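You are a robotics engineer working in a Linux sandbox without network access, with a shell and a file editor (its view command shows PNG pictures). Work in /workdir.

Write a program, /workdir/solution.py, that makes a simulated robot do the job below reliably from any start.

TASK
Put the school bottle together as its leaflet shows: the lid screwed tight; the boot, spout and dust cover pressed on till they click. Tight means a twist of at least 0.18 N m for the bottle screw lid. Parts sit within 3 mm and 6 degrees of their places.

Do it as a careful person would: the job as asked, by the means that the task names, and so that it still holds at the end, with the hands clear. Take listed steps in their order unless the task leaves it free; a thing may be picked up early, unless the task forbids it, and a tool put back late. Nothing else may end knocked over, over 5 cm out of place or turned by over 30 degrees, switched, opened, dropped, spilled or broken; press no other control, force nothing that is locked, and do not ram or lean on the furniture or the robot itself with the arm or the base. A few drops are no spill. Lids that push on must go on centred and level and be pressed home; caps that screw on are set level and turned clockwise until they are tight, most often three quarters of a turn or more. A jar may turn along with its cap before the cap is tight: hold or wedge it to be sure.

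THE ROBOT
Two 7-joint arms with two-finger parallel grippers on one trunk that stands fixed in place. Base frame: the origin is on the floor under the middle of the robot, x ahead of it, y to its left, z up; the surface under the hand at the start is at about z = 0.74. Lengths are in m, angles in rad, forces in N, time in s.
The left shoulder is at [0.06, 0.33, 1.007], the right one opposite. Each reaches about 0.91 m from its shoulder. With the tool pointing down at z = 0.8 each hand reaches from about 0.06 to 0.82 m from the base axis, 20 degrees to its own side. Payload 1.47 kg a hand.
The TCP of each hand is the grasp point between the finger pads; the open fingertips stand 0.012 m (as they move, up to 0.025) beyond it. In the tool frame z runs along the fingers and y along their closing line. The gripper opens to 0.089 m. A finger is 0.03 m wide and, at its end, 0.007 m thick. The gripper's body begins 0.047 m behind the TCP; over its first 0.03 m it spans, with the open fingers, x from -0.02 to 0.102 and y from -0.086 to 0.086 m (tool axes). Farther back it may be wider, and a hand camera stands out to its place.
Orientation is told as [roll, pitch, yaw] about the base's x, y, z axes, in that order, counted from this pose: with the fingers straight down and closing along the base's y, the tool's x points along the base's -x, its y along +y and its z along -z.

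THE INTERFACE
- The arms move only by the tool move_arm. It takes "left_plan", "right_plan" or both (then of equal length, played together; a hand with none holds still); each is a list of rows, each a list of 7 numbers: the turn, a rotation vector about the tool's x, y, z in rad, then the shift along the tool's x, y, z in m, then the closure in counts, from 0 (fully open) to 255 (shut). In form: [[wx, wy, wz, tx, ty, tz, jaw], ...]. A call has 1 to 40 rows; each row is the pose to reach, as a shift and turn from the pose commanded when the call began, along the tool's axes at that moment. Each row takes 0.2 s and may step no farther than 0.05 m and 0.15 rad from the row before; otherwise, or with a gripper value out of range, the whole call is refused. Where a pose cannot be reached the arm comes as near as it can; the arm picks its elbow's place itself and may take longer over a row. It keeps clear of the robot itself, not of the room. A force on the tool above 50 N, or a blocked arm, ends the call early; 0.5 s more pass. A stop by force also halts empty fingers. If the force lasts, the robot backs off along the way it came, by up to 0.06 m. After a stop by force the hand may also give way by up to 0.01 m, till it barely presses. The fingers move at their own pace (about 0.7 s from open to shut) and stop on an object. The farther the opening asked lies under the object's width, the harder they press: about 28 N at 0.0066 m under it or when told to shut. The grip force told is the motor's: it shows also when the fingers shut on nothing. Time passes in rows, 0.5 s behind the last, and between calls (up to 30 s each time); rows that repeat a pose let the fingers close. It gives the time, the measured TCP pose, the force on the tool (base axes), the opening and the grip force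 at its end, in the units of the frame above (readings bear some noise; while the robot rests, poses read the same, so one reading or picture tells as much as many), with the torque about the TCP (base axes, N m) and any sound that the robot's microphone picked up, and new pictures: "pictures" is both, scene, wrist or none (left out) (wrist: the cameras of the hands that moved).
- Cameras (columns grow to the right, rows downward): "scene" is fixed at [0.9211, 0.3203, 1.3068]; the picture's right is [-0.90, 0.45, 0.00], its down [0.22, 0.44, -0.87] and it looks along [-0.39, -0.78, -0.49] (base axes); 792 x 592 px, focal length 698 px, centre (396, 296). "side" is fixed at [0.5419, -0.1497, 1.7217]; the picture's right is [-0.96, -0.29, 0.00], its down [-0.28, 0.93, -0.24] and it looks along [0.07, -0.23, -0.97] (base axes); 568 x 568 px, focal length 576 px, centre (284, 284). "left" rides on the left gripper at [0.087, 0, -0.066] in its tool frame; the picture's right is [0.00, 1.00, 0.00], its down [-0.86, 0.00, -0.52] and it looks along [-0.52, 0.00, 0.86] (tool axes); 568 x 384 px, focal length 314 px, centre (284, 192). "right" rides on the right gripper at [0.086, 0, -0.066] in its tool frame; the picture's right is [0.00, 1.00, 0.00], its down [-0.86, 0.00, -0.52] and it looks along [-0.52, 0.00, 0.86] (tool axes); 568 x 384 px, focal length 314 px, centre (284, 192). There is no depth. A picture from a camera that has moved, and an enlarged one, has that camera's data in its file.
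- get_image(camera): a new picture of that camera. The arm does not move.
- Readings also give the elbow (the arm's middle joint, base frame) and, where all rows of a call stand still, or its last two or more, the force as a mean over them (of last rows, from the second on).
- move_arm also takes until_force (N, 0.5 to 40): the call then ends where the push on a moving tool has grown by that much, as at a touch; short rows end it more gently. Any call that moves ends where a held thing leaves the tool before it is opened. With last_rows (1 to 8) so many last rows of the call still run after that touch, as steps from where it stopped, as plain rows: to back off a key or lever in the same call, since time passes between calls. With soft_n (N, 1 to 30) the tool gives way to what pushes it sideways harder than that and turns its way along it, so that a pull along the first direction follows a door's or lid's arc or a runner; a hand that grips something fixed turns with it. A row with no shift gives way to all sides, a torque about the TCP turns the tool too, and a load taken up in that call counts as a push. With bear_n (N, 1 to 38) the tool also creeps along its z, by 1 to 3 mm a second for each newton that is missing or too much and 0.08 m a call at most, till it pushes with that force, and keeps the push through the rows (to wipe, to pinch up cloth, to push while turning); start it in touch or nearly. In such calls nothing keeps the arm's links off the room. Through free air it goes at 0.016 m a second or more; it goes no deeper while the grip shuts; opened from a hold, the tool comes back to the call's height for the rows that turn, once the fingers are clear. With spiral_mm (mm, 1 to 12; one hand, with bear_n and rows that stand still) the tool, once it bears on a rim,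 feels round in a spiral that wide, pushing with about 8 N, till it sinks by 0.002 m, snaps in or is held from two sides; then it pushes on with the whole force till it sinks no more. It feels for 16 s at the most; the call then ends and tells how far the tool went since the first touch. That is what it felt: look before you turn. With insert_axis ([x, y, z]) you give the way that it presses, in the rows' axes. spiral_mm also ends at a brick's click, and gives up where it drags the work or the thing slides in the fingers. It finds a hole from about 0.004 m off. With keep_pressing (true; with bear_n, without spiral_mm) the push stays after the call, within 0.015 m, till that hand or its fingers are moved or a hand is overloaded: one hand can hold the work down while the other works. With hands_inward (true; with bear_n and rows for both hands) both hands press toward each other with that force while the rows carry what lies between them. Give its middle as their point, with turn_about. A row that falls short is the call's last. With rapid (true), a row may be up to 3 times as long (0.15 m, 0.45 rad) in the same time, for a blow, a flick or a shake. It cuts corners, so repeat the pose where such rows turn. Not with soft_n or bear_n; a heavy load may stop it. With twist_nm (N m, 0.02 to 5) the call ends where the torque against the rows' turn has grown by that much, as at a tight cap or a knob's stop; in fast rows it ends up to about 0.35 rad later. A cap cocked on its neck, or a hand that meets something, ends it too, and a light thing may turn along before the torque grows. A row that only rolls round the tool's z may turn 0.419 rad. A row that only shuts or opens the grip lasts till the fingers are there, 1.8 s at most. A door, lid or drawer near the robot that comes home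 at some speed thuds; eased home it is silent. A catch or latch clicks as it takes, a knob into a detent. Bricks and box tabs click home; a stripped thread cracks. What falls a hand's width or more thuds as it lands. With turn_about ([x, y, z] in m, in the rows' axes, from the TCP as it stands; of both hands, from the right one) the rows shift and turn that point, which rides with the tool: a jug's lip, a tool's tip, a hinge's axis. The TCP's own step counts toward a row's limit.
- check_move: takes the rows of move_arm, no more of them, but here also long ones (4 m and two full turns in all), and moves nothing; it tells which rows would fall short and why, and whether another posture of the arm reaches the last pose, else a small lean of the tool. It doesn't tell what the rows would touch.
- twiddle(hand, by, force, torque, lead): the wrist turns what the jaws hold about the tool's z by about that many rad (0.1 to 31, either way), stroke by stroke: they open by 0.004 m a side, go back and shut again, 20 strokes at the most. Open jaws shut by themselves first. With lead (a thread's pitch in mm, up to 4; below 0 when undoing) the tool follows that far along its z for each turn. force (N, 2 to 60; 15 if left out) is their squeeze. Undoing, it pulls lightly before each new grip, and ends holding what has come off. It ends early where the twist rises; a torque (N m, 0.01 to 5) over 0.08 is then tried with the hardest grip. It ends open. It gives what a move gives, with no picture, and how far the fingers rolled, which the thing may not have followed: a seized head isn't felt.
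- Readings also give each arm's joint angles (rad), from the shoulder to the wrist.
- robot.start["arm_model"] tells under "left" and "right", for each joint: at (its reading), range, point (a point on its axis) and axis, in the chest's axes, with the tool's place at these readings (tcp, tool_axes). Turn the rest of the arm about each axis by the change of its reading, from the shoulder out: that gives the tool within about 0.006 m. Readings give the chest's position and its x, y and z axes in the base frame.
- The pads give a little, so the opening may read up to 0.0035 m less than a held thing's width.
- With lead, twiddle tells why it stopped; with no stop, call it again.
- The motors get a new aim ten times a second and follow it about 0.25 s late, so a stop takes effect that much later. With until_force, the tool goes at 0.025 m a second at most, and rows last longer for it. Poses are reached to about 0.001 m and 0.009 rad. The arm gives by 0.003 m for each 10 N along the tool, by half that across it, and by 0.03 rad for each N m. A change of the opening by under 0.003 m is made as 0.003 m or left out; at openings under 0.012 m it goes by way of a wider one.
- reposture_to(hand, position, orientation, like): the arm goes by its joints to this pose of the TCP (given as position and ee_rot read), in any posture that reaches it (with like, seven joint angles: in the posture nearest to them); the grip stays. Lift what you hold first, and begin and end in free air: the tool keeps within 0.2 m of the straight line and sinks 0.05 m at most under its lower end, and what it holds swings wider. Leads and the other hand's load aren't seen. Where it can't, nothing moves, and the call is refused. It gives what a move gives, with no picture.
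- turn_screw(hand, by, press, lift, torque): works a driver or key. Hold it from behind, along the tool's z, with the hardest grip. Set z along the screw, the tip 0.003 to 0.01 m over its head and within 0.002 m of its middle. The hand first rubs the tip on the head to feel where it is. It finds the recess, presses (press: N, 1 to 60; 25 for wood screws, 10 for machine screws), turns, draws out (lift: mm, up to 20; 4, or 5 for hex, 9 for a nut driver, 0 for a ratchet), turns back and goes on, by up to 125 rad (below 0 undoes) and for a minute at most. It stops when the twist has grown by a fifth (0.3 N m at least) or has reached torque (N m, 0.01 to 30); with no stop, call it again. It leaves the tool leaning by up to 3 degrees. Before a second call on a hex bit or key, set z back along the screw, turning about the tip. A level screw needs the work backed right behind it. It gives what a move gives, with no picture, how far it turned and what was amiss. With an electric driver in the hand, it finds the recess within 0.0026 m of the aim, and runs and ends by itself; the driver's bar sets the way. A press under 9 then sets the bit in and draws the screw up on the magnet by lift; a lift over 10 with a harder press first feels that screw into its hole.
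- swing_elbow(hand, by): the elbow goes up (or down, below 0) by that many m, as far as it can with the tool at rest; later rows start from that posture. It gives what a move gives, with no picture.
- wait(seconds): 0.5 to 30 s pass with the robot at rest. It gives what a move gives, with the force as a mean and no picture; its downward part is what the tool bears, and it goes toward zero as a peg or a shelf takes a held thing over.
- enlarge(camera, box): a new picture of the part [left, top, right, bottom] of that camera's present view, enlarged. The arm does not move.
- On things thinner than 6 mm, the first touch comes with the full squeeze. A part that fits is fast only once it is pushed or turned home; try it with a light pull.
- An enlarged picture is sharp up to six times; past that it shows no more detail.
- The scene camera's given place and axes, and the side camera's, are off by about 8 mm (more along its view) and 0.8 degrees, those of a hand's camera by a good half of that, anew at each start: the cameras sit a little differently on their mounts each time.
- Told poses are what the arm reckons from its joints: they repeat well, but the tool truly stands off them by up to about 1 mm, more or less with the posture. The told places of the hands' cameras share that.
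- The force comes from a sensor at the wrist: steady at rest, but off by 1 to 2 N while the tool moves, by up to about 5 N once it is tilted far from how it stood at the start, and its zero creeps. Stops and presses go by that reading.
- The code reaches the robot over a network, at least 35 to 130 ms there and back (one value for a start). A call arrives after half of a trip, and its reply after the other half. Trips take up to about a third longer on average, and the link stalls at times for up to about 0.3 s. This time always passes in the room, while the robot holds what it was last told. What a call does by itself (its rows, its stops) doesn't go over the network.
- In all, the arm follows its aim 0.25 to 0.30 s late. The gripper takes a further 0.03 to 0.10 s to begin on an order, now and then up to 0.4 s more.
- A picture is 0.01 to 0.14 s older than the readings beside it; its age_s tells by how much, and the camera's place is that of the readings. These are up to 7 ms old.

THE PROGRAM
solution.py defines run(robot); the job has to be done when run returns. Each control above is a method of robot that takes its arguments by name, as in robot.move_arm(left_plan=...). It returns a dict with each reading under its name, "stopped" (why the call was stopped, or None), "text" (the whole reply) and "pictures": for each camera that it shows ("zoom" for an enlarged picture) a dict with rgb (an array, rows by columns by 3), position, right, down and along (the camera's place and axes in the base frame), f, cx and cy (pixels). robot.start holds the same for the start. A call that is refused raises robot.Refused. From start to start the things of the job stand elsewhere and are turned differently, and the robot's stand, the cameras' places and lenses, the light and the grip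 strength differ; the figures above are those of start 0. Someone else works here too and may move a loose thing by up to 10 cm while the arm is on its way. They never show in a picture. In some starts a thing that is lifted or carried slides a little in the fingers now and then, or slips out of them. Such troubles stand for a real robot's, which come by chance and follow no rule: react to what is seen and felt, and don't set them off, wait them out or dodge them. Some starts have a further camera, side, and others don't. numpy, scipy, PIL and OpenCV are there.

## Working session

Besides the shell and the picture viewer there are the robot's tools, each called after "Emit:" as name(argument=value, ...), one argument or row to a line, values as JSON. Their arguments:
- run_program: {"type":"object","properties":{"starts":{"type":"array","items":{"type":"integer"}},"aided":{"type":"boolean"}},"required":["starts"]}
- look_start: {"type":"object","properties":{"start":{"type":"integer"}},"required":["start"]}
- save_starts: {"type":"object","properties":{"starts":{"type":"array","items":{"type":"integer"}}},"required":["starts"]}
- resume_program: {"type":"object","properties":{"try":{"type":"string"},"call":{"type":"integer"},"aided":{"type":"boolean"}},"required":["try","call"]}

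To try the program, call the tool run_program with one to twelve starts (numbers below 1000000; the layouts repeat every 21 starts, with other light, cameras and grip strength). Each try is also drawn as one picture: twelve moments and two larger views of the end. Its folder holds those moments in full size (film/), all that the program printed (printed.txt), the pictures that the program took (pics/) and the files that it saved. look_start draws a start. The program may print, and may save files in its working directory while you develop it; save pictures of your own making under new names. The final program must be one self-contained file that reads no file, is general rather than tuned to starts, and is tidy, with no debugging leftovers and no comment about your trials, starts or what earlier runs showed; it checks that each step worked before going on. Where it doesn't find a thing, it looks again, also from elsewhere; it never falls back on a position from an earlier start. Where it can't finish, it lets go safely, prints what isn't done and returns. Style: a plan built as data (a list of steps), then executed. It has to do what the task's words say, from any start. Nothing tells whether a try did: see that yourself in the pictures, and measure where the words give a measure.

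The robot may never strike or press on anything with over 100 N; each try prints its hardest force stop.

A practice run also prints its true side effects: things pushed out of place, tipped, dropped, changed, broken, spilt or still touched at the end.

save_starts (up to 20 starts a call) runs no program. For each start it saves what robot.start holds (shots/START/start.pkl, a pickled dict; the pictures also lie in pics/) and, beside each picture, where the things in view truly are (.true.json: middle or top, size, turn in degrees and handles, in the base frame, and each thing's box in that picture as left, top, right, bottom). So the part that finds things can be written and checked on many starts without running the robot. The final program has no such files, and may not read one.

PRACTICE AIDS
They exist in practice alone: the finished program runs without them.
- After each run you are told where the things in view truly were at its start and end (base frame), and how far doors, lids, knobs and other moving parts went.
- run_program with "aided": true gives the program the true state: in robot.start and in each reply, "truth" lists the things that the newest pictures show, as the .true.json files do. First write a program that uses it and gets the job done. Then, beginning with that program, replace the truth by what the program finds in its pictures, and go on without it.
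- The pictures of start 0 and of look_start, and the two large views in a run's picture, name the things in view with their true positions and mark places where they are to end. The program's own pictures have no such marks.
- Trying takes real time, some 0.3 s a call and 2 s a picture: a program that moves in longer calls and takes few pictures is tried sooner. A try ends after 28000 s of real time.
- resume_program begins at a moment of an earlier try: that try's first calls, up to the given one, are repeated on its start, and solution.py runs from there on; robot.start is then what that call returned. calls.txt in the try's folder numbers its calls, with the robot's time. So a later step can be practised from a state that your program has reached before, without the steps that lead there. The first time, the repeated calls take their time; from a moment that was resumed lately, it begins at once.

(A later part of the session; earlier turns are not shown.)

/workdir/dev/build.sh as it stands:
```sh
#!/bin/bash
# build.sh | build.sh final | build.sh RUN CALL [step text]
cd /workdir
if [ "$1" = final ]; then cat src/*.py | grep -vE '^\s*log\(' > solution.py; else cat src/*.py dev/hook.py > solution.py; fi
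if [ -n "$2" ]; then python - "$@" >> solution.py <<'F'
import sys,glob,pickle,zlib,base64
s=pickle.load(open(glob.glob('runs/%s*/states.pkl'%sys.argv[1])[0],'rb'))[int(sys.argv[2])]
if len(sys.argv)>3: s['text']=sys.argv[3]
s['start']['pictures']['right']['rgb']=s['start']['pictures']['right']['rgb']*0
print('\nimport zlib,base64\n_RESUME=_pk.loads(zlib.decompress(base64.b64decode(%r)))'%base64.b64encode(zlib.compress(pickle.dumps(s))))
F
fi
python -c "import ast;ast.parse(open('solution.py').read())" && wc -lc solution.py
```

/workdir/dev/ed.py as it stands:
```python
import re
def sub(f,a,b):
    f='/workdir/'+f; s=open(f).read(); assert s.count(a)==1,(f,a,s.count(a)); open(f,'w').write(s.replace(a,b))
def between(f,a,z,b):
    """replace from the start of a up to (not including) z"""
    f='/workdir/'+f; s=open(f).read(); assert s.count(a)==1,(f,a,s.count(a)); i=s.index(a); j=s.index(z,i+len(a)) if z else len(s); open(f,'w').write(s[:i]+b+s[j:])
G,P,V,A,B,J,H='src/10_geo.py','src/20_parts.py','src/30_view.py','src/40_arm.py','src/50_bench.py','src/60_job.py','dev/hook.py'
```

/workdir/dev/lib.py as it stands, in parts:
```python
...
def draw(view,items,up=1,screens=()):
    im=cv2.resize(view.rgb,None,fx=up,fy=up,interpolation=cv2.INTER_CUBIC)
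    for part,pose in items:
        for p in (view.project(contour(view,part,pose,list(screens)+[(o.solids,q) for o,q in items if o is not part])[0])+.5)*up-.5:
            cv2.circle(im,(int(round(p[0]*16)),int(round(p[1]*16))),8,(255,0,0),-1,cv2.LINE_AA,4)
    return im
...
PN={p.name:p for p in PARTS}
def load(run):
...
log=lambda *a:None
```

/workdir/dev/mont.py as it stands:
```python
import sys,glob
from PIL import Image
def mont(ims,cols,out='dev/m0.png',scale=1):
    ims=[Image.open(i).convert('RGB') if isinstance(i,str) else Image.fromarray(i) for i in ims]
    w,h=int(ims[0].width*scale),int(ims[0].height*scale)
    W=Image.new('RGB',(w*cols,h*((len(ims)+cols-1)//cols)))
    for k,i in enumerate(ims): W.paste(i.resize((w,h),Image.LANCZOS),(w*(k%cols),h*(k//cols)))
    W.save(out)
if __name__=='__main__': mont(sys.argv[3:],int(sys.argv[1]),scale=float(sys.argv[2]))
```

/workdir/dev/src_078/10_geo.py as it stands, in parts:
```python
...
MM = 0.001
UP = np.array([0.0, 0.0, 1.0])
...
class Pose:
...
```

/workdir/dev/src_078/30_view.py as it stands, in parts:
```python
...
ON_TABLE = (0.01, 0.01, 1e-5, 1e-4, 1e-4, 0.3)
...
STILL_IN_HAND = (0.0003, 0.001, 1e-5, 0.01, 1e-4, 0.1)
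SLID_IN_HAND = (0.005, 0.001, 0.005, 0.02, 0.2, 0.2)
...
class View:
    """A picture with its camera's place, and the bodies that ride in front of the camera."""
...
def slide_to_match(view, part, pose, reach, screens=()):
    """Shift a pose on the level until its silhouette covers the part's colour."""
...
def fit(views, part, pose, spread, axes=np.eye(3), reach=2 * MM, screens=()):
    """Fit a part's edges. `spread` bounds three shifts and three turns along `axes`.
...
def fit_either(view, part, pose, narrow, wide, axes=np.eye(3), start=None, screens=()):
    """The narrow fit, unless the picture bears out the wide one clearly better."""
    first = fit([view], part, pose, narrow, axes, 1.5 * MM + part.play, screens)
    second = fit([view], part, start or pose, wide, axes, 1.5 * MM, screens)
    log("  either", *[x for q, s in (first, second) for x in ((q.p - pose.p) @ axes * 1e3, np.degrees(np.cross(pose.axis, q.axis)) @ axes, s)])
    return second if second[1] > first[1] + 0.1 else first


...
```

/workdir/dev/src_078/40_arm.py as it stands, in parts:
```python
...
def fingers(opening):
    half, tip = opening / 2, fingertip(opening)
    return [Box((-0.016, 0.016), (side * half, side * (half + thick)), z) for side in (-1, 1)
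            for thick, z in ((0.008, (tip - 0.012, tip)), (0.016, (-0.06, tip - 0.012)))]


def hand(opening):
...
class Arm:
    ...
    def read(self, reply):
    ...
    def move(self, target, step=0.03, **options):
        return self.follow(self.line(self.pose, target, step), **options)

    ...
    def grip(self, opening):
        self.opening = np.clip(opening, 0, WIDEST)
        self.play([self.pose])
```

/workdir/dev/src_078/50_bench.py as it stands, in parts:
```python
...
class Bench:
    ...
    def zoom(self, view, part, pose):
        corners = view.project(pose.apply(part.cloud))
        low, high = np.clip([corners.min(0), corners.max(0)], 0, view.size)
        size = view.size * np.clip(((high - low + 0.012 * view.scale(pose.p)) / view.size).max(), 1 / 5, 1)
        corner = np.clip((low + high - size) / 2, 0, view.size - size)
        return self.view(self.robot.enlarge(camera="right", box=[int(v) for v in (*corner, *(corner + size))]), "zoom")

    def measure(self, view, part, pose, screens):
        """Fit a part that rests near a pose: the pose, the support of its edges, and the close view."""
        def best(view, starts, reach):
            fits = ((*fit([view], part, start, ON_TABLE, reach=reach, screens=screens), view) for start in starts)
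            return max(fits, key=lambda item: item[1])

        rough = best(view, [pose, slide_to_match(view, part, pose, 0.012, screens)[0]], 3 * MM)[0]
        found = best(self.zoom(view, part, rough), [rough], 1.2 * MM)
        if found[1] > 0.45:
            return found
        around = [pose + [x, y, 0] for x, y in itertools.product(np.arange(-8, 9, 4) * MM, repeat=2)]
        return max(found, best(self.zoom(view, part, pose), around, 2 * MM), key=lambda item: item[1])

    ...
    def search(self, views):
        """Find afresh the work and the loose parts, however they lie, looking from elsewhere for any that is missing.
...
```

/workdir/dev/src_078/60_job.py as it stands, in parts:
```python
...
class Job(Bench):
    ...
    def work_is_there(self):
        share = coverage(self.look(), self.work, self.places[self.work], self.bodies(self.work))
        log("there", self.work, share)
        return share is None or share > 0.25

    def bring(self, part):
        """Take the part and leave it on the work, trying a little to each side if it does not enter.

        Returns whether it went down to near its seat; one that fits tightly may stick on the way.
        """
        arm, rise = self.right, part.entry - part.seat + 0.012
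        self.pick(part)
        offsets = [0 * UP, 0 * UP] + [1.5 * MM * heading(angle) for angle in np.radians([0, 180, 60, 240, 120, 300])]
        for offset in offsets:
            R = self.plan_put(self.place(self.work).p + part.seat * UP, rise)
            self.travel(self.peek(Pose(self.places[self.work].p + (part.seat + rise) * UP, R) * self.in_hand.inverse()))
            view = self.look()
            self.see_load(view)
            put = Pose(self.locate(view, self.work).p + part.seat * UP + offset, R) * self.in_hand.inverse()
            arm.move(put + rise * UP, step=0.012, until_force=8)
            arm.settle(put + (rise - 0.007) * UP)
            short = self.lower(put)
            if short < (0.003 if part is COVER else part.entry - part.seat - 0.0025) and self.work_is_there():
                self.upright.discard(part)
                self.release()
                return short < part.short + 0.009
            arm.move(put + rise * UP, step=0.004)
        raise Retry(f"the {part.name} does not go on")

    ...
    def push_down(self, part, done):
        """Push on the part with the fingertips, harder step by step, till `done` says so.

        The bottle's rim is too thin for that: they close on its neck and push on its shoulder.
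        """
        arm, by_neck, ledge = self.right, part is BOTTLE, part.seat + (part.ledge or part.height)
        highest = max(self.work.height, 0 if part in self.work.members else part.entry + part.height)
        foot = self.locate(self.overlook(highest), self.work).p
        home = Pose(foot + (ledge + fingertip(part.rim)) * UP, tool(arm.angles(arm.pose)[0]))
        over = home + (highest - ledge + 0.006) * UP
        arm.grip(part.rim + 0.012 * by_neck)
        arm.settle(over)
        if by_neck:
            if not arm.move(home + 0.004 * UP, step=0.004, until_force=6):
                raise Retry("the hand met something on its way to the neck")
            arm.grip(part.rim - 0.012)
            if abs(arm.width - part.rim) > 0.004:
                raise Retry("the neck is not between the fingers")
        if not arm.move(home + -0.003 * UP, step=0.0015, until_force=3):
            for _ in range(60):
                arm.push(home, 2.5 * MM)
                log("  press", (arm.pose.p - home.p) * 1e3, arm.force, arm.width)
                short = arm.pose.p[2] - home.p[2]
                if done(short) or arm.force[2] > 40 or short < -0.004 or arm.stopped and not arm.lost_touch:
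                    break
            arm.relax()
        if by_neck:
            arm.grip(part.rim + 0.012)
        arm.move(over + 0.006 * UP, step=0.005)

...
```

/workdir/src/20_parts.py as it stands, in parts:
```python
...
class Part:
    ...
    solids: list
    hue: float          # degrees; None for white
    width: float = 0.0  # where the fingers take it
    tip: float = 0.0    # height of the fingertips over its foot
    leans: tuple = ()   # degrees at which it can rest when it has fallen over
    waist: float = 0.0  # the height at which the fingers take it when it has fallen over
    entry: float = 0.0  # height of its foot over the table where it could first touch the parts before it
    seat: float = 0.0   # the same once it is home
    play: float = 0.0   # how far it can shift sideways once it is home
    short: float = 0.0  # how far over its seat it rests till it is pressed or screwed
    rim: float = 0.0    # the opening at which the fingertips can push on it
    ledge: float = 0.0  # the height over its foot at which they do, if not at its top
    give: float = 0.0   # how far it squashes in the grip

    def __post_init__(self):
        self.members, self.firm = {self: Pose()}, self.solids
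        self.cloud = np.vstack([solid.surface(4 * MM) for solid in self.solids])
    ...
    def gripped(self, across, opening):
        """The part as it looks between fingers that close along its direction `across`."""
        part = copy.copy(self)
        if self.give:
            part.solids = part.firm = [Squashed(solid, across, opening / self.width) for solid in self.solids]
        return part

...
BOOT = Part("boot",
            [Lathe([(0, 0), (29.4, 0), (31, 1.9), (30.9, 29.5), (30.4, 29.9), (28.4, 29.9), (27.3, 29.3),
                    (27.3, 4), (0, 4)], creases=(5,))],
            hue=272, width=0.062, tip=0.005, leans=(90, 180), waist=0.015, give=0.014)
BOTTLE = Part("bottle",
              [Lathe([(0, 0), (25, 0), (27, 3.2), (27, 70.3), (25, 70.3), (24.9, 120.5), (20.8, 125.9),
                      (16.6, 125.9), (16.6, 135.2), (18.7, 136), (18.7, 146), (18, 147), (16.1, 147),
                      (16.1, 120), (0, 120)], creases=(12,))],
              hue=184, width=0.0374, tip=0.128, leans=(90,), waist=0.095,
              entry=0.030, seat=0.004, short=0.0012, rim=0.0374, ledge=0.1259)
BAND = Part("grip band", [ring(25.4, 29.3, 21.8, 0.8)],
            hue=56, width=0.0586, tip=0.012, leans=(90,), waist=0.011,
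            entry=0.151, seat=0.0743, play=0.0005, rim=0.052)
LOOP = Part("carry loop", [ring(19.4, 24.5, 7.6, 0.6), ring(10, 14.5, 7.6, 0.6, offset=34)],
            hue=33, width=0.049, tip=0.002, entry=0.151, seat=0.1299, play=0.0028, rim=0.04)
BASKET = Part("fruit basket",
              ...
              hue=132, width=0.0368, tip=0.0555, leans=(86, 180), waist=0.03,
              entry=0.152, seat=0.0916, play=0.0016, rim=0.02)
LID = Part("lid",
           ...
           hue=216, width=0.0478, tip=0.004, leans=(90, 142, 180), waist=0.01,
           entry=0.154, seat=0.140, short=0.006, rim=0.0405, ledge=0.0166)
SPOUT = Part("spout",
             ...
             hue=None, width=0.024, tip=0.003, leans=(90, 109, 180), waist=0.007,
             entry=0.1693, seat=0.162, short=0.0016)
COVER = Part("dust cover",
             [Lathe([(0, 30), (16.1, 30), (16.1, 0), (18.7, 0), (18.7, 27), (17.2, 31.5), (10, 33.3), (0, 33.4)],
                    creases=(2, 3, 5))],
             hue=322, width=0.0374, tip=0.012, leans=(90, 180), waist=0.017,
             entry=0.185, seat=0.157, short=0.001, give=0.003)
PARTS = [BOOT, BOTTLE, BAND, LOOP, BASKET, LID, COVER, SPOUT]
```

```bash
cd /workdir; cat > dev/t30.py <<'F'
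exec(open('dev/lib.py').read())
V=load('079_start50016'); C=V[21].camera
def pv(n):
    f='runs/078_start50016/pics/'+n; j=json.load(open(f+'.json')); j['rgb']=cv2.imread(f+'.png')[:,:,::-1].copy(); return View(j,C)
ims=[]
for tag,v,z in (('ok',V[19],V[21]),('bad',pv('091_right'),pv('093_zoom')),('bad2',pv('091_right'),pv('094_zoom'))):
    prior=Pose([.6415,-.1796,.7397]); hand_=v.told*Pose(*V[19].e['hfc'])
    scr=[(BOTTLE.solids,hand_*Pose(*V[21].e['held'][1:]))]
    a=fit([v],BOOT,prior,ON_TABLE,reach=3*MM,screens=scr); s=slide_to_match(v,BOOT,prior,.012,scr); b=fit([v],BOOT,s[0],ON_TABLE,reach=3*MM,screens=scr)
    print(tag,a[0].p*1e3,a[1],'slid',s[0].p*1e3,s[1],b[0].p*1e3,b[1])
    r=max(a,b,key=lambda x:x[1])[0]
    c=fit([z],BOOT,r,ON_TABLE,reach=1.2*MM,screens=scr); print('  zoom',c[0].p*1e3,c[1])
    G=sorted([fit([z],BOOT,prior+[x,y,0],ON_TABLE,reach=2*MM,screens=scr) for x,y in itertools.product(np.arange(-8,9,4)*MM,repeat=2)],key=lambda x:-x[1])
    print('  grid',[(tuple((g[0].p[:2]*1e3).round(1).tolist()),round(g[1],2)) for g in G[:6]])
    d=fit([z],BOOT,G[0][0],(.01,.01,.02,1e-4,1e-4,.3),reach=2*MM,screens=scr); print('  free z',d[0].p*1e3,d[1])
    ims+=[draw(z,[(BOOT,G[0][0])],2,scr)]
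ims.append(draw(V[20],[(BOTTLE,V[21].places[BOTTLE])],2))
mont(ims,2,scale=.8)
F
python dev/t30.py; grep -h -A8 "lowered bottle" runs/071_start305/log.txt runs/032_start9/log.txt runs/033_start9/log.txt 2>/dev/null | cut -c1-100 | head -40
```

```text
ok [ 641.28 -176.78  739.7 ] 0.5137255 slid [ 642.08 -177.91  739.7 ] 0.8291925 [ 641.28 -176.77  739.7 ] 0.5137255
  zoom [ 641.44 -177.14  739.7 ] 0.4564957
  grid [((642.4, -179.7), np.float32(0.92)), ((642.4, -179.7), np.float32(0.92)), ((642.4, -179.7), np.float32(0.92)), ((642.4, -179.7), np.float32(0.92)), ((641.4, -177.1), np.float32(0.46)), ((641.4, -177.1), np.float32(0.46))]
  free z [ 642.36 -179.75  739.87] 0.92105603
bad [ 640.78 -177.19  739.7 ] 0.5151515 slid [ 641.56 -179.63  739.7 ] 0.8262412 [ 640.78 -177.19  739.7 ] 0.5151515
  zoom [ 641.26 -177.45  739.7 ] 0.45333967
  grid [((642.0, -180.1), np.float32(0.9)), ((642.0, -180.1), np.float32(0.9)), ((642.0, -180.1), np.float32(0.9)), ((642.0, -180.1), np.float32(0.9)), ((641.3, -177.4), np.float32(0.46)), ((641.3, -177.4), np.float32(0.46))]
  free z [ 642.   -180.1   739.95] 0.8902956
bad2 [ 640.78 -177.19  739.7 ] 0.5151515 slid [ 641.56 -179.63  739.7 ] 0.8262412 [ 640.78 -177.19  739.7 ] 0.5151515
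  zoom [ 641.28 -177.43  739.7 ] 0.44339472
  grid [((642.1, -180.0), np.float32(0.9)), ((642.1, -180.0), np.float32(0.9)), ((642.1, -180.0), np.float32(0.9)), ((642.1, -180.0), np.float32(0.9)), ((641.3, -177.4), np.float32(0.44)), ((641.3, -177.4), np.float32(0.44))]
  free z [ 642.09 -180.01  739.66] 0.902782
119/32  lowered bottle [0.5 -0.9 5.0] [0.00 -0.10 0.70] 0.0365
120/32    pushed [0.2 0.7 4.9] [-0.3 -0.5 4.3]
121/32    pushed [0.5 -0.1 4.7] [-1.8 0.7 10.6]
122/32    pushed [0.5 -0.4 4.6] [-2.0 1.0 14.2]
123/32    pushed [1.3 -0.4 4.7] [-3.1 0.3 17.7]
126/33  there boot 0.67
132/35    either [0.12 -0.05 -0.00] [-0.00 0.00 0.00] 0.84 [-0.32 -0.24 -0.32] [-0.02 0.29 -0.00] 0.
132/35  inspect bottle [377.6 -422.5 739.8] 0.85 off [0.12 -0.05 -0.00] 0.0039 0.84 0.89 T[379 -422 
132/35  == press the bottle into the boot [-0.82 -0.48 0.50 2.56 0.27 1.03 -2.56]
--
194/54  lowered bottle [0.3 0.5 25.7] [-0.10 0.30 0.50] 0.0376
195/54    pushed [0.8 0.0 25.6] [-0.1 0.8 3.1]
196/54    pushed [0.5 -0.2 25.6] [0.5 0.7 7.0]
197/54    pushed [1.0 -0.2 25.5] [0.2 -0.2 10.3]
198/54    pushed [0.7 -0.4 25.4] [0.7 -0.6 12.7]
199/54    pushed [1.3 -0.3 25.2] [0.7 -1.4 16.9]
207/56    either [-0.19 -2.94 -0.00] [1.23 0.03 0.39] 0.57 [-2.03 -1.79 -0.99] [0.71 -0.95 0.23] 0.9
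207/56  load bottle 0.93 0.96 T[372 -376 783] tilt 2
208/57  locate boot [408.1 -399.5 740.0] 0.94 0.92 T[410 -400 740] tilt 0
212/57  lowered bottle [0.2 -0.0 21.9] [0.00 0.30 -0.50] 0.0376
213/57    pushed [-0.7 -0.0 20.0] [-0.10 0.20 -0.40]
214/57    pushed [0.7 -0.1 16.9] [-0.10 0.20 -0.40]
215/57    pushed [-0.3 0.2 14.7] [-0.10 0.10 -0.60]
216/57    pushed [-0.2 0.2 12.1] [0.00 0.40 -0.40]
217/57    pushed [1.1 -0.3 10.0] [-0.10 0.10 -0.60]
218/57    pushed [-0.1 0.1 7.5] [0.00 0.30 -0.60]
219/57    pushed [-0.8 0.3 4.7] [0.00 0.20 -0.40]
220/57    pushed [-0.11 -0.22 1.97] [0.00 0.00 -0.40]
```

View /workdir/dev/m0.png

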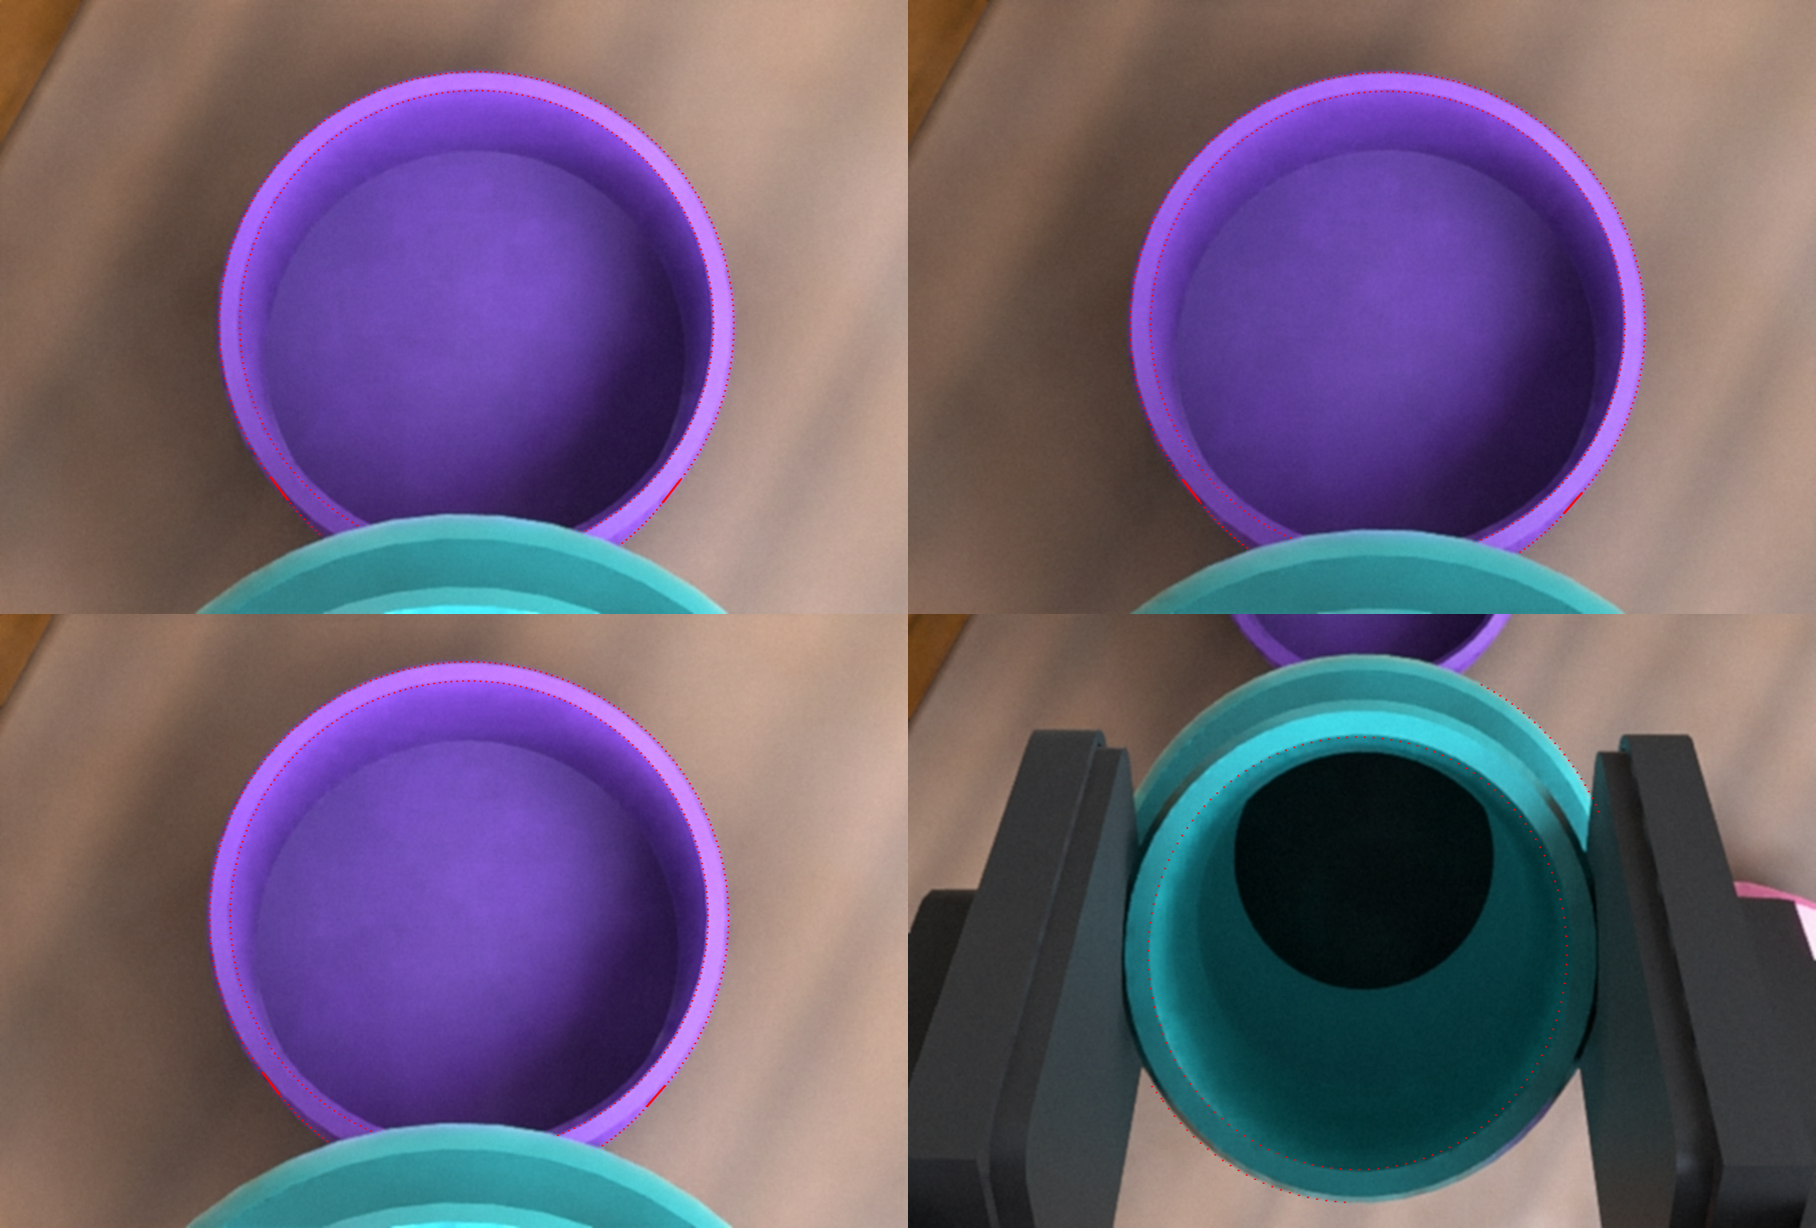

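```bash
cd /workdir; cat > dev/t31.py <<'F'
exec(open('dev/lib.py').read())
V=load('079_start50016'); C=V[21].camera
def pv(n):
    f='runs/078_start50016/pics/'+n; j=json.load(open(f+'.json')); j['rgb']=cv2.imread(f+'.png')[:,:,::-1].copy(); v=View(j,C)
    v.hand=v.told*Pose(*V[19].e['hfc']); v.screens=[(fingers(.0376),v.hand)]; return v
ims=[]
ih=Pose(*V[19].e['held'][1:])
for tag,v,z in (('ok',V[19],V[20]),('bad',pv('091_right'),pv('092_zoom'))):
    taken=v.hand*ih; axes=v.hand.R
    fits=[fit([v],BOTTLE,taken+-s*UP,SLID_IN_HAND,axes,4*MM) for s in (0,.006,.012)]
    for q,s in fits: print(tag,'rough',(q.p-taken.p)*1e3,np.degrees(q.lean),s)
    rough=max(fits,key=lambda x:x[1])[0]
    a=fit([z],BOTTLE,taken,STILL_IN_HAND,axes,1.5*MM); b=fit([z],BOTTLE,rough,SLID_IN_HAND,axes,1.5*MM); c=fit([z],BOTTLE,a[0],SLID_IN_HAND,axes,1.0*MM)
    for n,(q,s) in (('narrow',a),('wide',b),('wide from narrow',c)): print(tag,n,(q.p-taken.p)*1e3,np.degrees(q.lean),s)
    ims+=[draw(z,[(BOTTLE,a[0])],2),draw(z,[(BOTTLE,b[0])],2)]
mont(ims,2,scale=.8)
F
python dev/t31.py; python - <<'F'
import glob,re
rows=[]
for f in sorted(glob.glob('/workdir/runs/0[4-7]*/log.txt')):
    L=open(f).read().split('\n'); p=None
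    for i,l in enumerate(L):
        m=re.search(r'grasp bottle (\S+) \[(.*?)\]',l)
        if m: p=float(m[2].split()[1])
        if 'load bottle' in l and p and abs(p)>=.3:
            a=re.findall(r'\] (\d\.\d+)',L[i-1]); w=re.findall(r'\[(.*?)\]',L[i-1])
            low=next((k for k in L[i:i+4] if 'lowered' in k),'')
            rows.append((p,f[14:-8],a,w[2],w[3],low[22:45]))
for r in sorted(rows): print(*r)
F
```

```text
ok rough [1.   4.38 3.3 ] 2.742393322322759 0.45146704
ok rough [0.94 4.95 2.84] 2.9755472202551743 0.48047483
ok rough [ 1.74  6.13 -4.6 ] 3.4756256578387625 0.6206717
ok narrow [-1.05 -0.12 -0.39] 0.0 0.7859844
ok wide [ 1.36  5.28 -2.86] 3.0555151285946294 0.72515243
ok wide from narrow [-2.1  -0.71  0.2 ] 0.0 0.82376784
bad rough [1.3  4.81 3.32] 2.370702328013554 0.46589628
bad rough [0.66 5.79 1.2 ] 2.7663984347774178 0.34454778
bad rough [ 1.31  6.12 -3.86] 2.834885159687172 0.6361683
bad narrow [-0.75 -0.25 -0.43] 0.9228894269185866 0.7139537
bad wide [ 1.03  5.21 -2.13] 2.4321860448920405 0.7494008
bad wide from narrow [-1.5   0.33  0.31] 0.5847490507622486 0.8686805Traceback (most recent call last):
  File "<stdin>", line 11, in <module>
IndexError: list index out of range
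```

View /workdir/dev/m0.png

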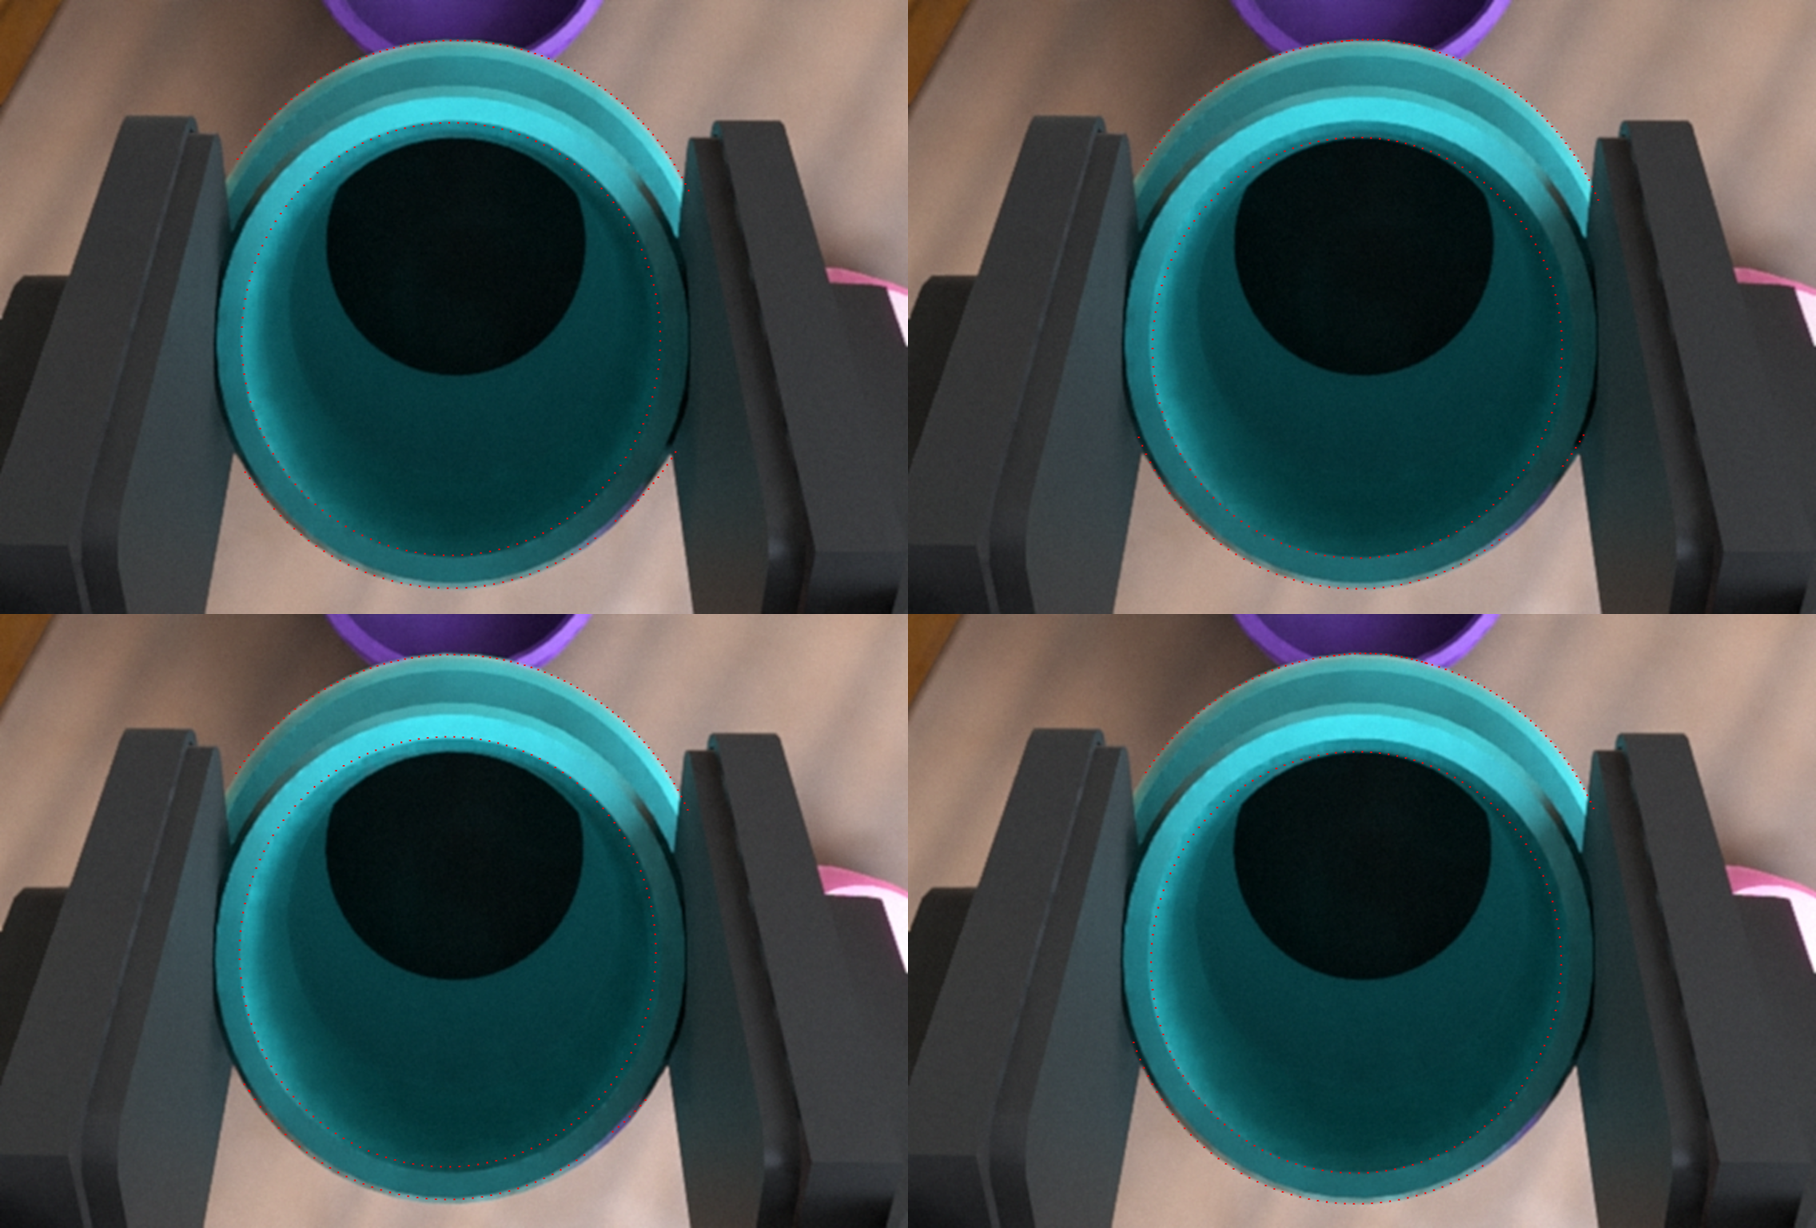

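```bash
cd /workdir; ls runs/078_start50014/pics/*.png | xargs -n1 basename | tail -n 22 | tr '\n' ' '; echo; tail -n 85 runs/078_start50014/calls.txt | awk '{printf "%s %s %s; ",$1,$2,substr($4,1,4)}'; python - <<'F'
import sys,glob,cv2,numpy as np,json
sys.path.insert(0,'dev')
from mont import mont
d='runs/078_start50014/pics/'
fs=[f for f in sorted(glob.glob(d+'*.png')) if not '/000' in f][-16:]
ims=[]
for f in fs:
    im=cv2.imread(f)[:,:,::-1].copy(); j=json.load(open(f[:-4]+'.json'))
    im=cv2.resize(im,(568,384))
    cv2.putText(im,f.split('/')[-1],(5,20),0,0.7,(255,255,0),2); ims.append(im)
mont(ims,4,scale=0.7)
F
```

```text
494_zoom.png 498_right.png 499_zoom.png 509_right.png 510_zoom.png 511_zoom.png 519_right.png 524_right.png 525_zoom.png 527_right.png 528_zoom.png 552_right.png 553_zoom.png 569_right.png 570_zoom.png 571_zoom.png 580_right.png 583_right.png 586_right.png 589_right.png 594_right.png 595_zoom.png 
464 821.3 move; 465 822.3 move; 466 823.4 move; 467 824.5 move; 468 828.9 move; 469 829.9 move; 470 831.0 move; 471 831.1 get_; 472 832.2 move; 473 833.5 move; 474 834.4 move; 475 835.5 move; 476 835.6 get_; 477 837.2 enla; 478 839.9 move; 479 840.0 get_; 480 841.8 enla; 481 844.4 move; 482 845.5 move; 483 846.5 move; 484 847.6 move; 485 849.5 move; 486 851.0 move; 487 852.4 move; 488 853.9 move; 489 855.3 move; 490 856.8 move; 491 858.3 move; 492 859.7 move; 493 861.2 move; 494 862.6 move; 495 864.1 move; 496 865.6 move; 497 867.0 move; 498 869.5 move; 499 870.8 move; 500 871.7 move; 501 873.2 move; 502 874.2 move; 503 874.4 get_; 504 875.9 enla; 505 878.4 move; 506 879.5 move; 507 880.5 move; 508 881.6 move; 509 888.0 move; 510 889.5 move; 511 891.0 move; 512 892.4 move; 513 893.9 move; 514 895.9 move; 515 897.6 move; 516 900.2 move; 517 901.1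 move; 518 902.2 move; 519 902.3 get_; 520 903.9 enla; 521 905.1 enla; 522 936.2 move; 523 937.1 move; 524 938.6 move; 525 942.3 move; 526 946.0 move; 527 948.1 move; 528 949.2 move; 529 949.3 get_; 530 952.5 move; 531 953.5 move; 532 953.7 get_; 533 956.6 move; 534 957.7 move; 535 957.8 get_; 536 961.0 move; 537 962.0 move; 538 962.1 get_; 539 995.0 move; 540 999.4 move; 541 1000.5 move; 542 1000.6 get_; 543 1002.0 enla; 544 1004.5 move; 545 1005.4 move; 546 1007.0 move; 547 1007.9 move; 548 1012.6 repo; 
```

View /workdir/dev/m0.png

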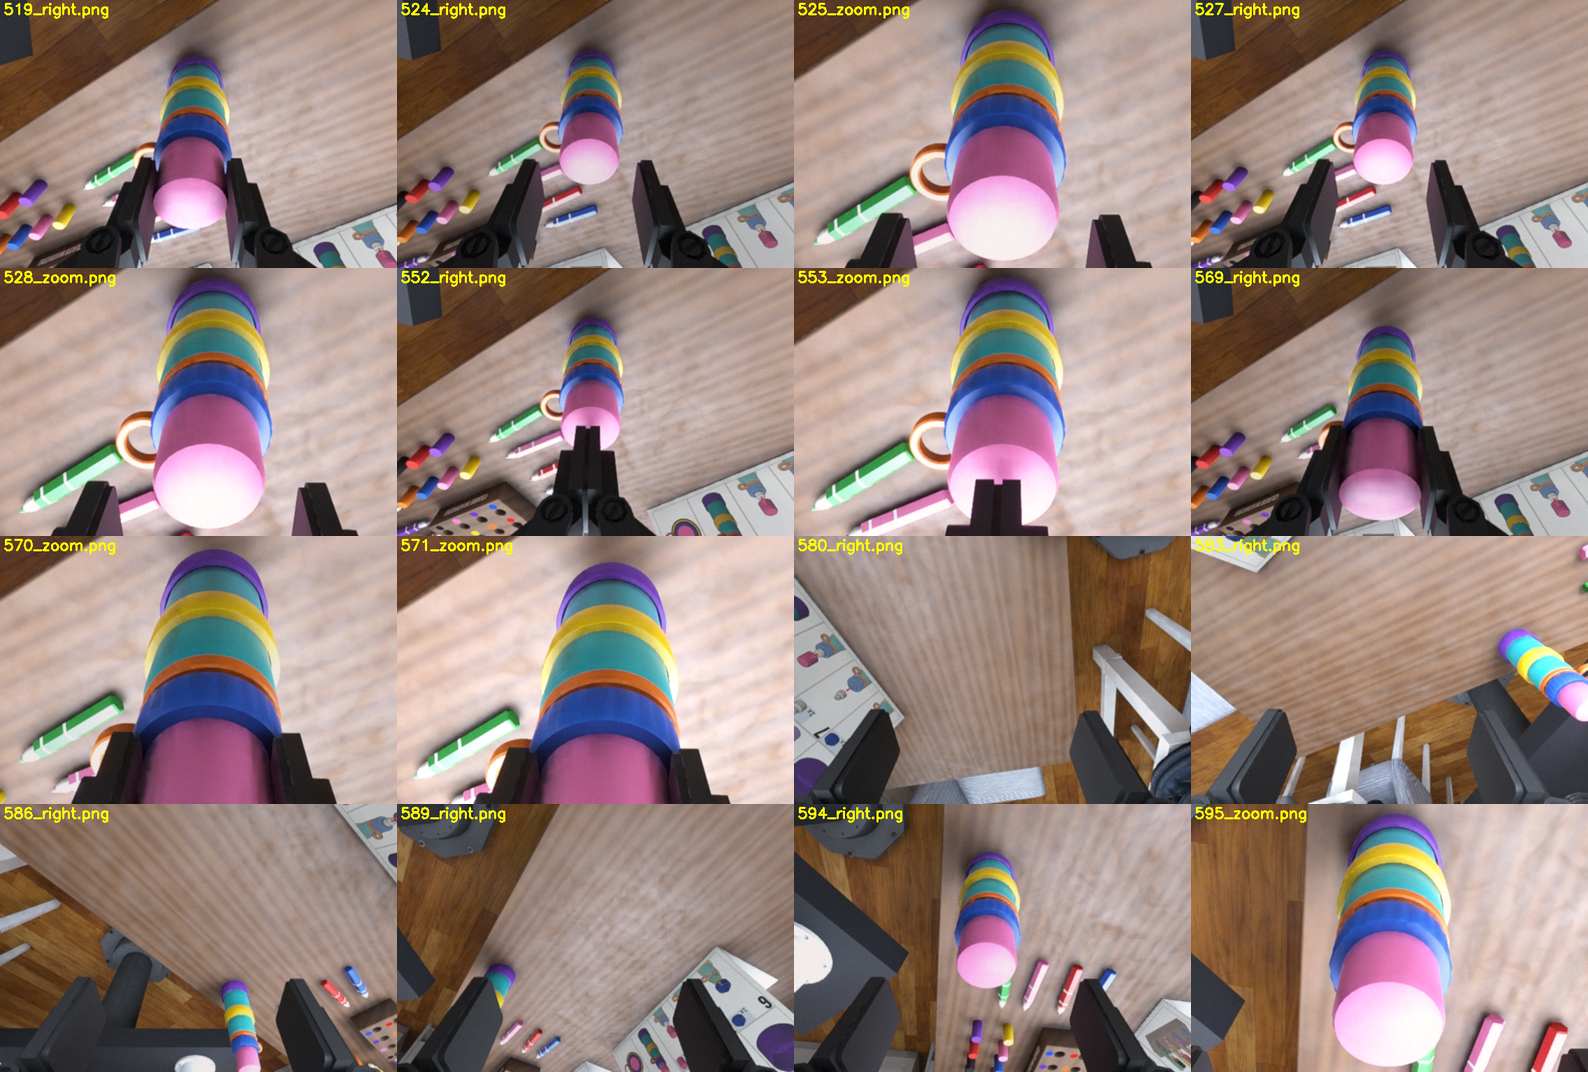

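```bash
cd /workdir; grep -l "pop" runs/0[3-7]*/log.txt | tr '\n' ' '; echo; for f in $(grep -l "pop" runs/0[3-7]*/log.txt | head -6); do echo $f; grep -B4 -A2 -m1 "pop" $f | cut -c1-150; done
cd dev && python - <<'F'
from ed import *
sub(V,'''    """The narrow fit, unless the picture bears out the wide one clearly better."""
    first = fit([view], part, pose, narrow, axes, 1.5 * MM + part.play, screens)
    second = fit([view], part, start or pose, wide, axes, 1.5 * MM, screens)
''','''    """The narrow fit, unless the picture bears out a wide one clearly better."""
    first = fit([view], part, pose, narrow, axes, 1.5 * MM + part.play, screens)
    second = max(fit([view], part, start or pose, wide, axes, 1.5 * MM, screens),
                 fit([view], part, first[0], wide, axes, MM, screens), key=lambda item: item[1])
''')
sub(B,'''        found = best(self.zoom(view, part, rough), [rough], 1.2 * MM)
        if found[1] > 0.45:
''','''        found = best(self.zoom(view, part, rough), [rough, pose], 1.2 * MM)
        if found[1] > 0.55:
''')
sub(J,'''        if by_neck:
            arm.grip(part.rim + 0.012)
        arm.move(over''','''        if part.ledge:
            arm.grip(part.rim + 0.012)
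        arm.move(over''')
sub(J,"if short < (0.003 if part is COVER else part.entry - part.seat - 0.0025) and self.work_is_there():","if short < part.caught and self.work_is_there():")
sub(P,'''    play: float = 0.0 ''','''    caught: float = 0.0  # how near its seat it has to get before it is let go
    play: float = 0.0 ''')
sub(P,"entry=0.030, seat=0.004, ","entry=0.030, seat=0.004, caught=0.012, ")
sub(P,"entry=0.151, seat=0.0743, ","entry=0.151, seat=0.0743, caught=0.06, ")
sub(P,"seat=0.1299, play=0.0028, rim=0.04)","seat=0.1299, caught=0.018, play=0.0028, rim=0.04)")
sub(P,"entry=0.152, seat=0.0916, ","entry=0.152, seat=0.0916, caught=0.0579, ")
sub(P,"entry=0.154, seat=0.140, ","entry=0.154, seat=0.140, caught=0.0115, ")
sub(P,"entry=0.1693, seat=0.162, ","entry=0.1693, seat=0.162, caught=0.0048, ")
sub(P,"entry=0.185, seat=0.157, ","entry=0.185, seat=0.157, caught=0.003, ")
F
sed -n 5,24p ../src/20_parts.py
```

```text
runs/032_start7/log.txt runs/032_start9/log.txt runs/033_start17/log.txt runs/033_start18/log.txt runs/041_start150/log.txt runs/043_start1010/log.txt runs/043_start1015/log.txt runs/043_start1016/log.txt runs/043_start1018/log.txt runs/044_start1010/log.txt runs/057_start14408/log.txt runs/057_start2021/log.txt runs/057_start5523/log.txt runs/057_start6630/log.txt runs/061_start0/log.txt runs/071_start302/log.txt runs/071_start303/log.txt 
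runs/032_start7/log.txt
403/80    press [0.69 0.37 1.58] [-1.4 -0.9 25.7]
404/80     ! heard: snap [-0.39 0.61 0.88 1.47 -0.48 1.28 0.51]
404/80    press [0.29 0.17 0.38] [-0.8 -0.4 28.0]
405/80    press [0.39 0.27 0.28] [-1.8 -0.5 30.8]
406/80     ! heard: pop [-0.38 0.62 0.88 1.47 -0.48 1.28 0.51]
406/80    press [0.49 0.37 0.18] [-3.6 -1.7 35.1]
407/80     ! heard: snap [-0.39 0.61 0.88 1.48 -0.48 1.27 0.51]
runs/032_start9/log.txt
726/178   press [0.48 -0.22 0.50] [-1.5 -0.1 9.3]
727/178   press [0.88 0.18 0.60] [-1.7 0.4 12.4]
728/178   press [0.78 -0.02 0.50] [-1.9 0.4 16.9]
729/178   press [0.88 -0.02 0.40] [-1.2 0.3 20.0]
730/178    ! heard: snap, pop [-0.28 -0.38 0.07 2.48 0.03 1.04 0.98]
730/178   press [0.28 -0.02 -0.80] [-2.9 0.5 23.4]
731/178    ! heard: snap [-0.28 -0.38 0.07 2.47 0.03 1.05 0.98]
runs/033_start17/log.txt
380/80    press [0.40 -0.08 1.59] [-3.1 0.6 14.2]
381/80    press [0.30 -0.08 1.59] [-2.9 0.4 17.9]
382/80    press [0.90 -0.38 1.39] [-4.2 1.7 24.4]
383/80    press [0.90 0.02 1.29] [-3.9 0.3 27.7]
384/80     ! heard: snap, pop [-2.16 0.99 2.15 2.48 -0.79 1.42 0.10]
384/80    press [0.40 0.02 0.49] [-3.7 0.7 31.1]
385/80     ! heard: snap [-2.16 1.00 2.15 2.48 -0.79 1.42 0.09]
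runs/033_start18/log.txt
397/80  locate assembled bottle [411.6 -404.6 739.7] 0.72 0.91
403/80    press [0.60 0.00 1.81] [-1.1 1.9 4.7]
404/80    press [0.40 -0.10 1.71] [-2.5 1.9 10.6]
405/80    press [0.60 0.20 1.61] [-3.3 1.1 14.7]
406/80     ! heard: snap, pop [-2.09 0.81 2.09 2.39 -0.71 1.31 -0.02]
406/80    press [0.50 0.30 1.21] [-5.5 1.3 22.6]
407/80    press [0.40 -0.20 0.41] [-3.1 3.1 21.5]
runs/041_start150/log.txt
474/113   press [0.71 0.77 1.70] [-2.0 -1.0 11.8]
475/113    ! heard: snap [-0.79 0.68 1.30 1.70 -0.68 1.30 0.24]
475/113   press [0.01 0.67 0.60] [-1.1 0.2 14.3]
476/113   press [0.11 0.57 0.60] [-1.7 0.5 17.3]
477/113    ! heard: pop [-0.79 0.68 1.30 1.69 -0.68 1.31 0.24]
477/113   press [0.31 0.37 0.40] [-1.9 0.2 22.1]
478/113    ! heard: snap [-0.79 0.68 1.30 1.69 -0.67 1.30 0.24]
runs/043_start1010/log.txt
472/100   press [0.77 0.07 1.64] [-0.9 -0.6 9.9] 0.0000
473/100    ! heard: snap [-0.40 0.47 0.82 1.61 -0.36 1.22 1.66]
473/100   press [0.07 -0.13 0.54] [-1.3 -1.4 12.2] 0.0000
474/100   press [0.57 0.17 0.54] [-1.8 -2.0 15.8] 0.0000
475/100    ! heard: pop [-0.40 0.47 0.82 1.61 -0.36 1.22 1.65]
475/100   press [0.87 0.07 0.44] [-1.3 -2.0 18.2] 0.0000
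476/100   press [0.57 -0.13 0.24] [-1.4 -2.1 22.4] 0.0000
    """A part of the bottle. Its frame has z along its axis and the origin in the middle of its foot."""
    name: str
    solids: list
    hue: float          # degrees; None for white
    width: float = 0.0  # where the fingers take it
    tip: float = 0.0    # height of the fingertips over its foot
    leans: tuple = ()   # degrees at which it can rest when it has fallen over
    waist: float = 0.0  # the height at which the fingers take it when it has fallen over
    entry: float = 0.0  # height of its foot over the table where it could first touch the parts before it
    seat: float = 0.0   # the same once it is home
    caught: float = 0.0  # how near its seat it has to get before it is let go
    play: float = 0.0   # how far it can shift sideways once it is home
    short: float = 0.0  # how far over its seat it rests till it is pressed or screwed
    rim: float = 0.0    # the opening at which the fingertips can push on it
    ledge: float = 0.0  # the height over its foot at which they do, if not at its top
    give: float = 0.0   # how far it squashes in the grip

    def __post_init__(self):
        self.members, self.firm = {self: Pose()}, self.solids
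        self.cloud = np.vstack([solid.surface(4 * MM) for solid in self.solids])
```

```bash
cd /workdir; sed -i 's/    caught: float = 0.0  # how near/    near: float = 0.0   # how near/; s/caught=/near=/' src/20_parts.py; sed -i 's/part\.caught/part.near/' src/60_job.py; grep -n "caught" src/*.py; cat > dev/t32.py <<'F'
exec(open('dev/lib.py').read())
import os
from multiprocessing import Pool
def one(d):
    run=os.path.basename(d); V=load(run); out=[]
    for k in range(2,len(V)):
        v,z=V[k-1],V[k]
        if z.e['kind']=='zoom' and v.e['kind']=='right' and z.e.get('held') and z.e['held'][0] in PN:
            ih=Pose(*z.e['held'][1:]); part=PN[z.e['held'][0]].gripped(ih.R[1],z.e['width']); taken=v.hand*ih; axes=v.hand.R
            rough=max([fit([v],part,taken+-s*UP,SLID_IN_HAND,axes,4*MM) for s in (0,.006,.012)],key=lambda x:x[1])[0]
            a=fit([z],part,taken,STILL_IN_HAND,axes,1.5*MM+part.play); b=fit([z],part,rough,SLID_IN_HAND,axes,1.5*MM); c=fit([z],part,a[0],SLID_IN_HAND,axes,MM)
            old=b if b[1]>a[1]+.1 else a; w=max(b,c,key=lambda x:x[1]); new=w if w[1]>a[1]+.1 else a
            out.append((run,k,part.name,np.linalg.norm(old[0].p-new[0].p)*1e3,a[1],b[1],c[1],((old[0].p-taken.p)*1e3).round(1),((new[0].p-taken.p)*1e3).round(1),np.degrees(new[0].lean)))
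    return out
ds=[os.path.dirname(f) for f in sorted(glob.glob('runs/0[57][017]_*/pics.pkl')+glob.glob('runs/065_*/pics.pkl'))]
with Pool(os.cpu_count()) as p: R=sum(p.map(one,ds),[])
print(len(ds),len(R))
for r in R:
    if r[3]>.4: print('%s %d %s d=%.1f  %.2f %.2f %.2f'%r[:7],r[7],r[8],'%.1f'%r[9])
F
nproc; time OMP_NUM_THREADS=1 python dev/t32.py
```

```text
2
28 161
057_start12185 80 spout d=1.5  0.84 0.94 0.95 [0.6 0.2 0.1] [-0.6  0.8  0.9] 0.7
real	1m19.806s
user	2m17.478s
sys	0m1.745s
```

```bash
cd /workdir; dev/build.sh final; awk 'length>120' solution.py | wc -l; cp solution.py dev/final_080.py; rm -rf dev/src_080; cp -r src dev/src_080
```

```text
 1737 86588 solution.py
0
```

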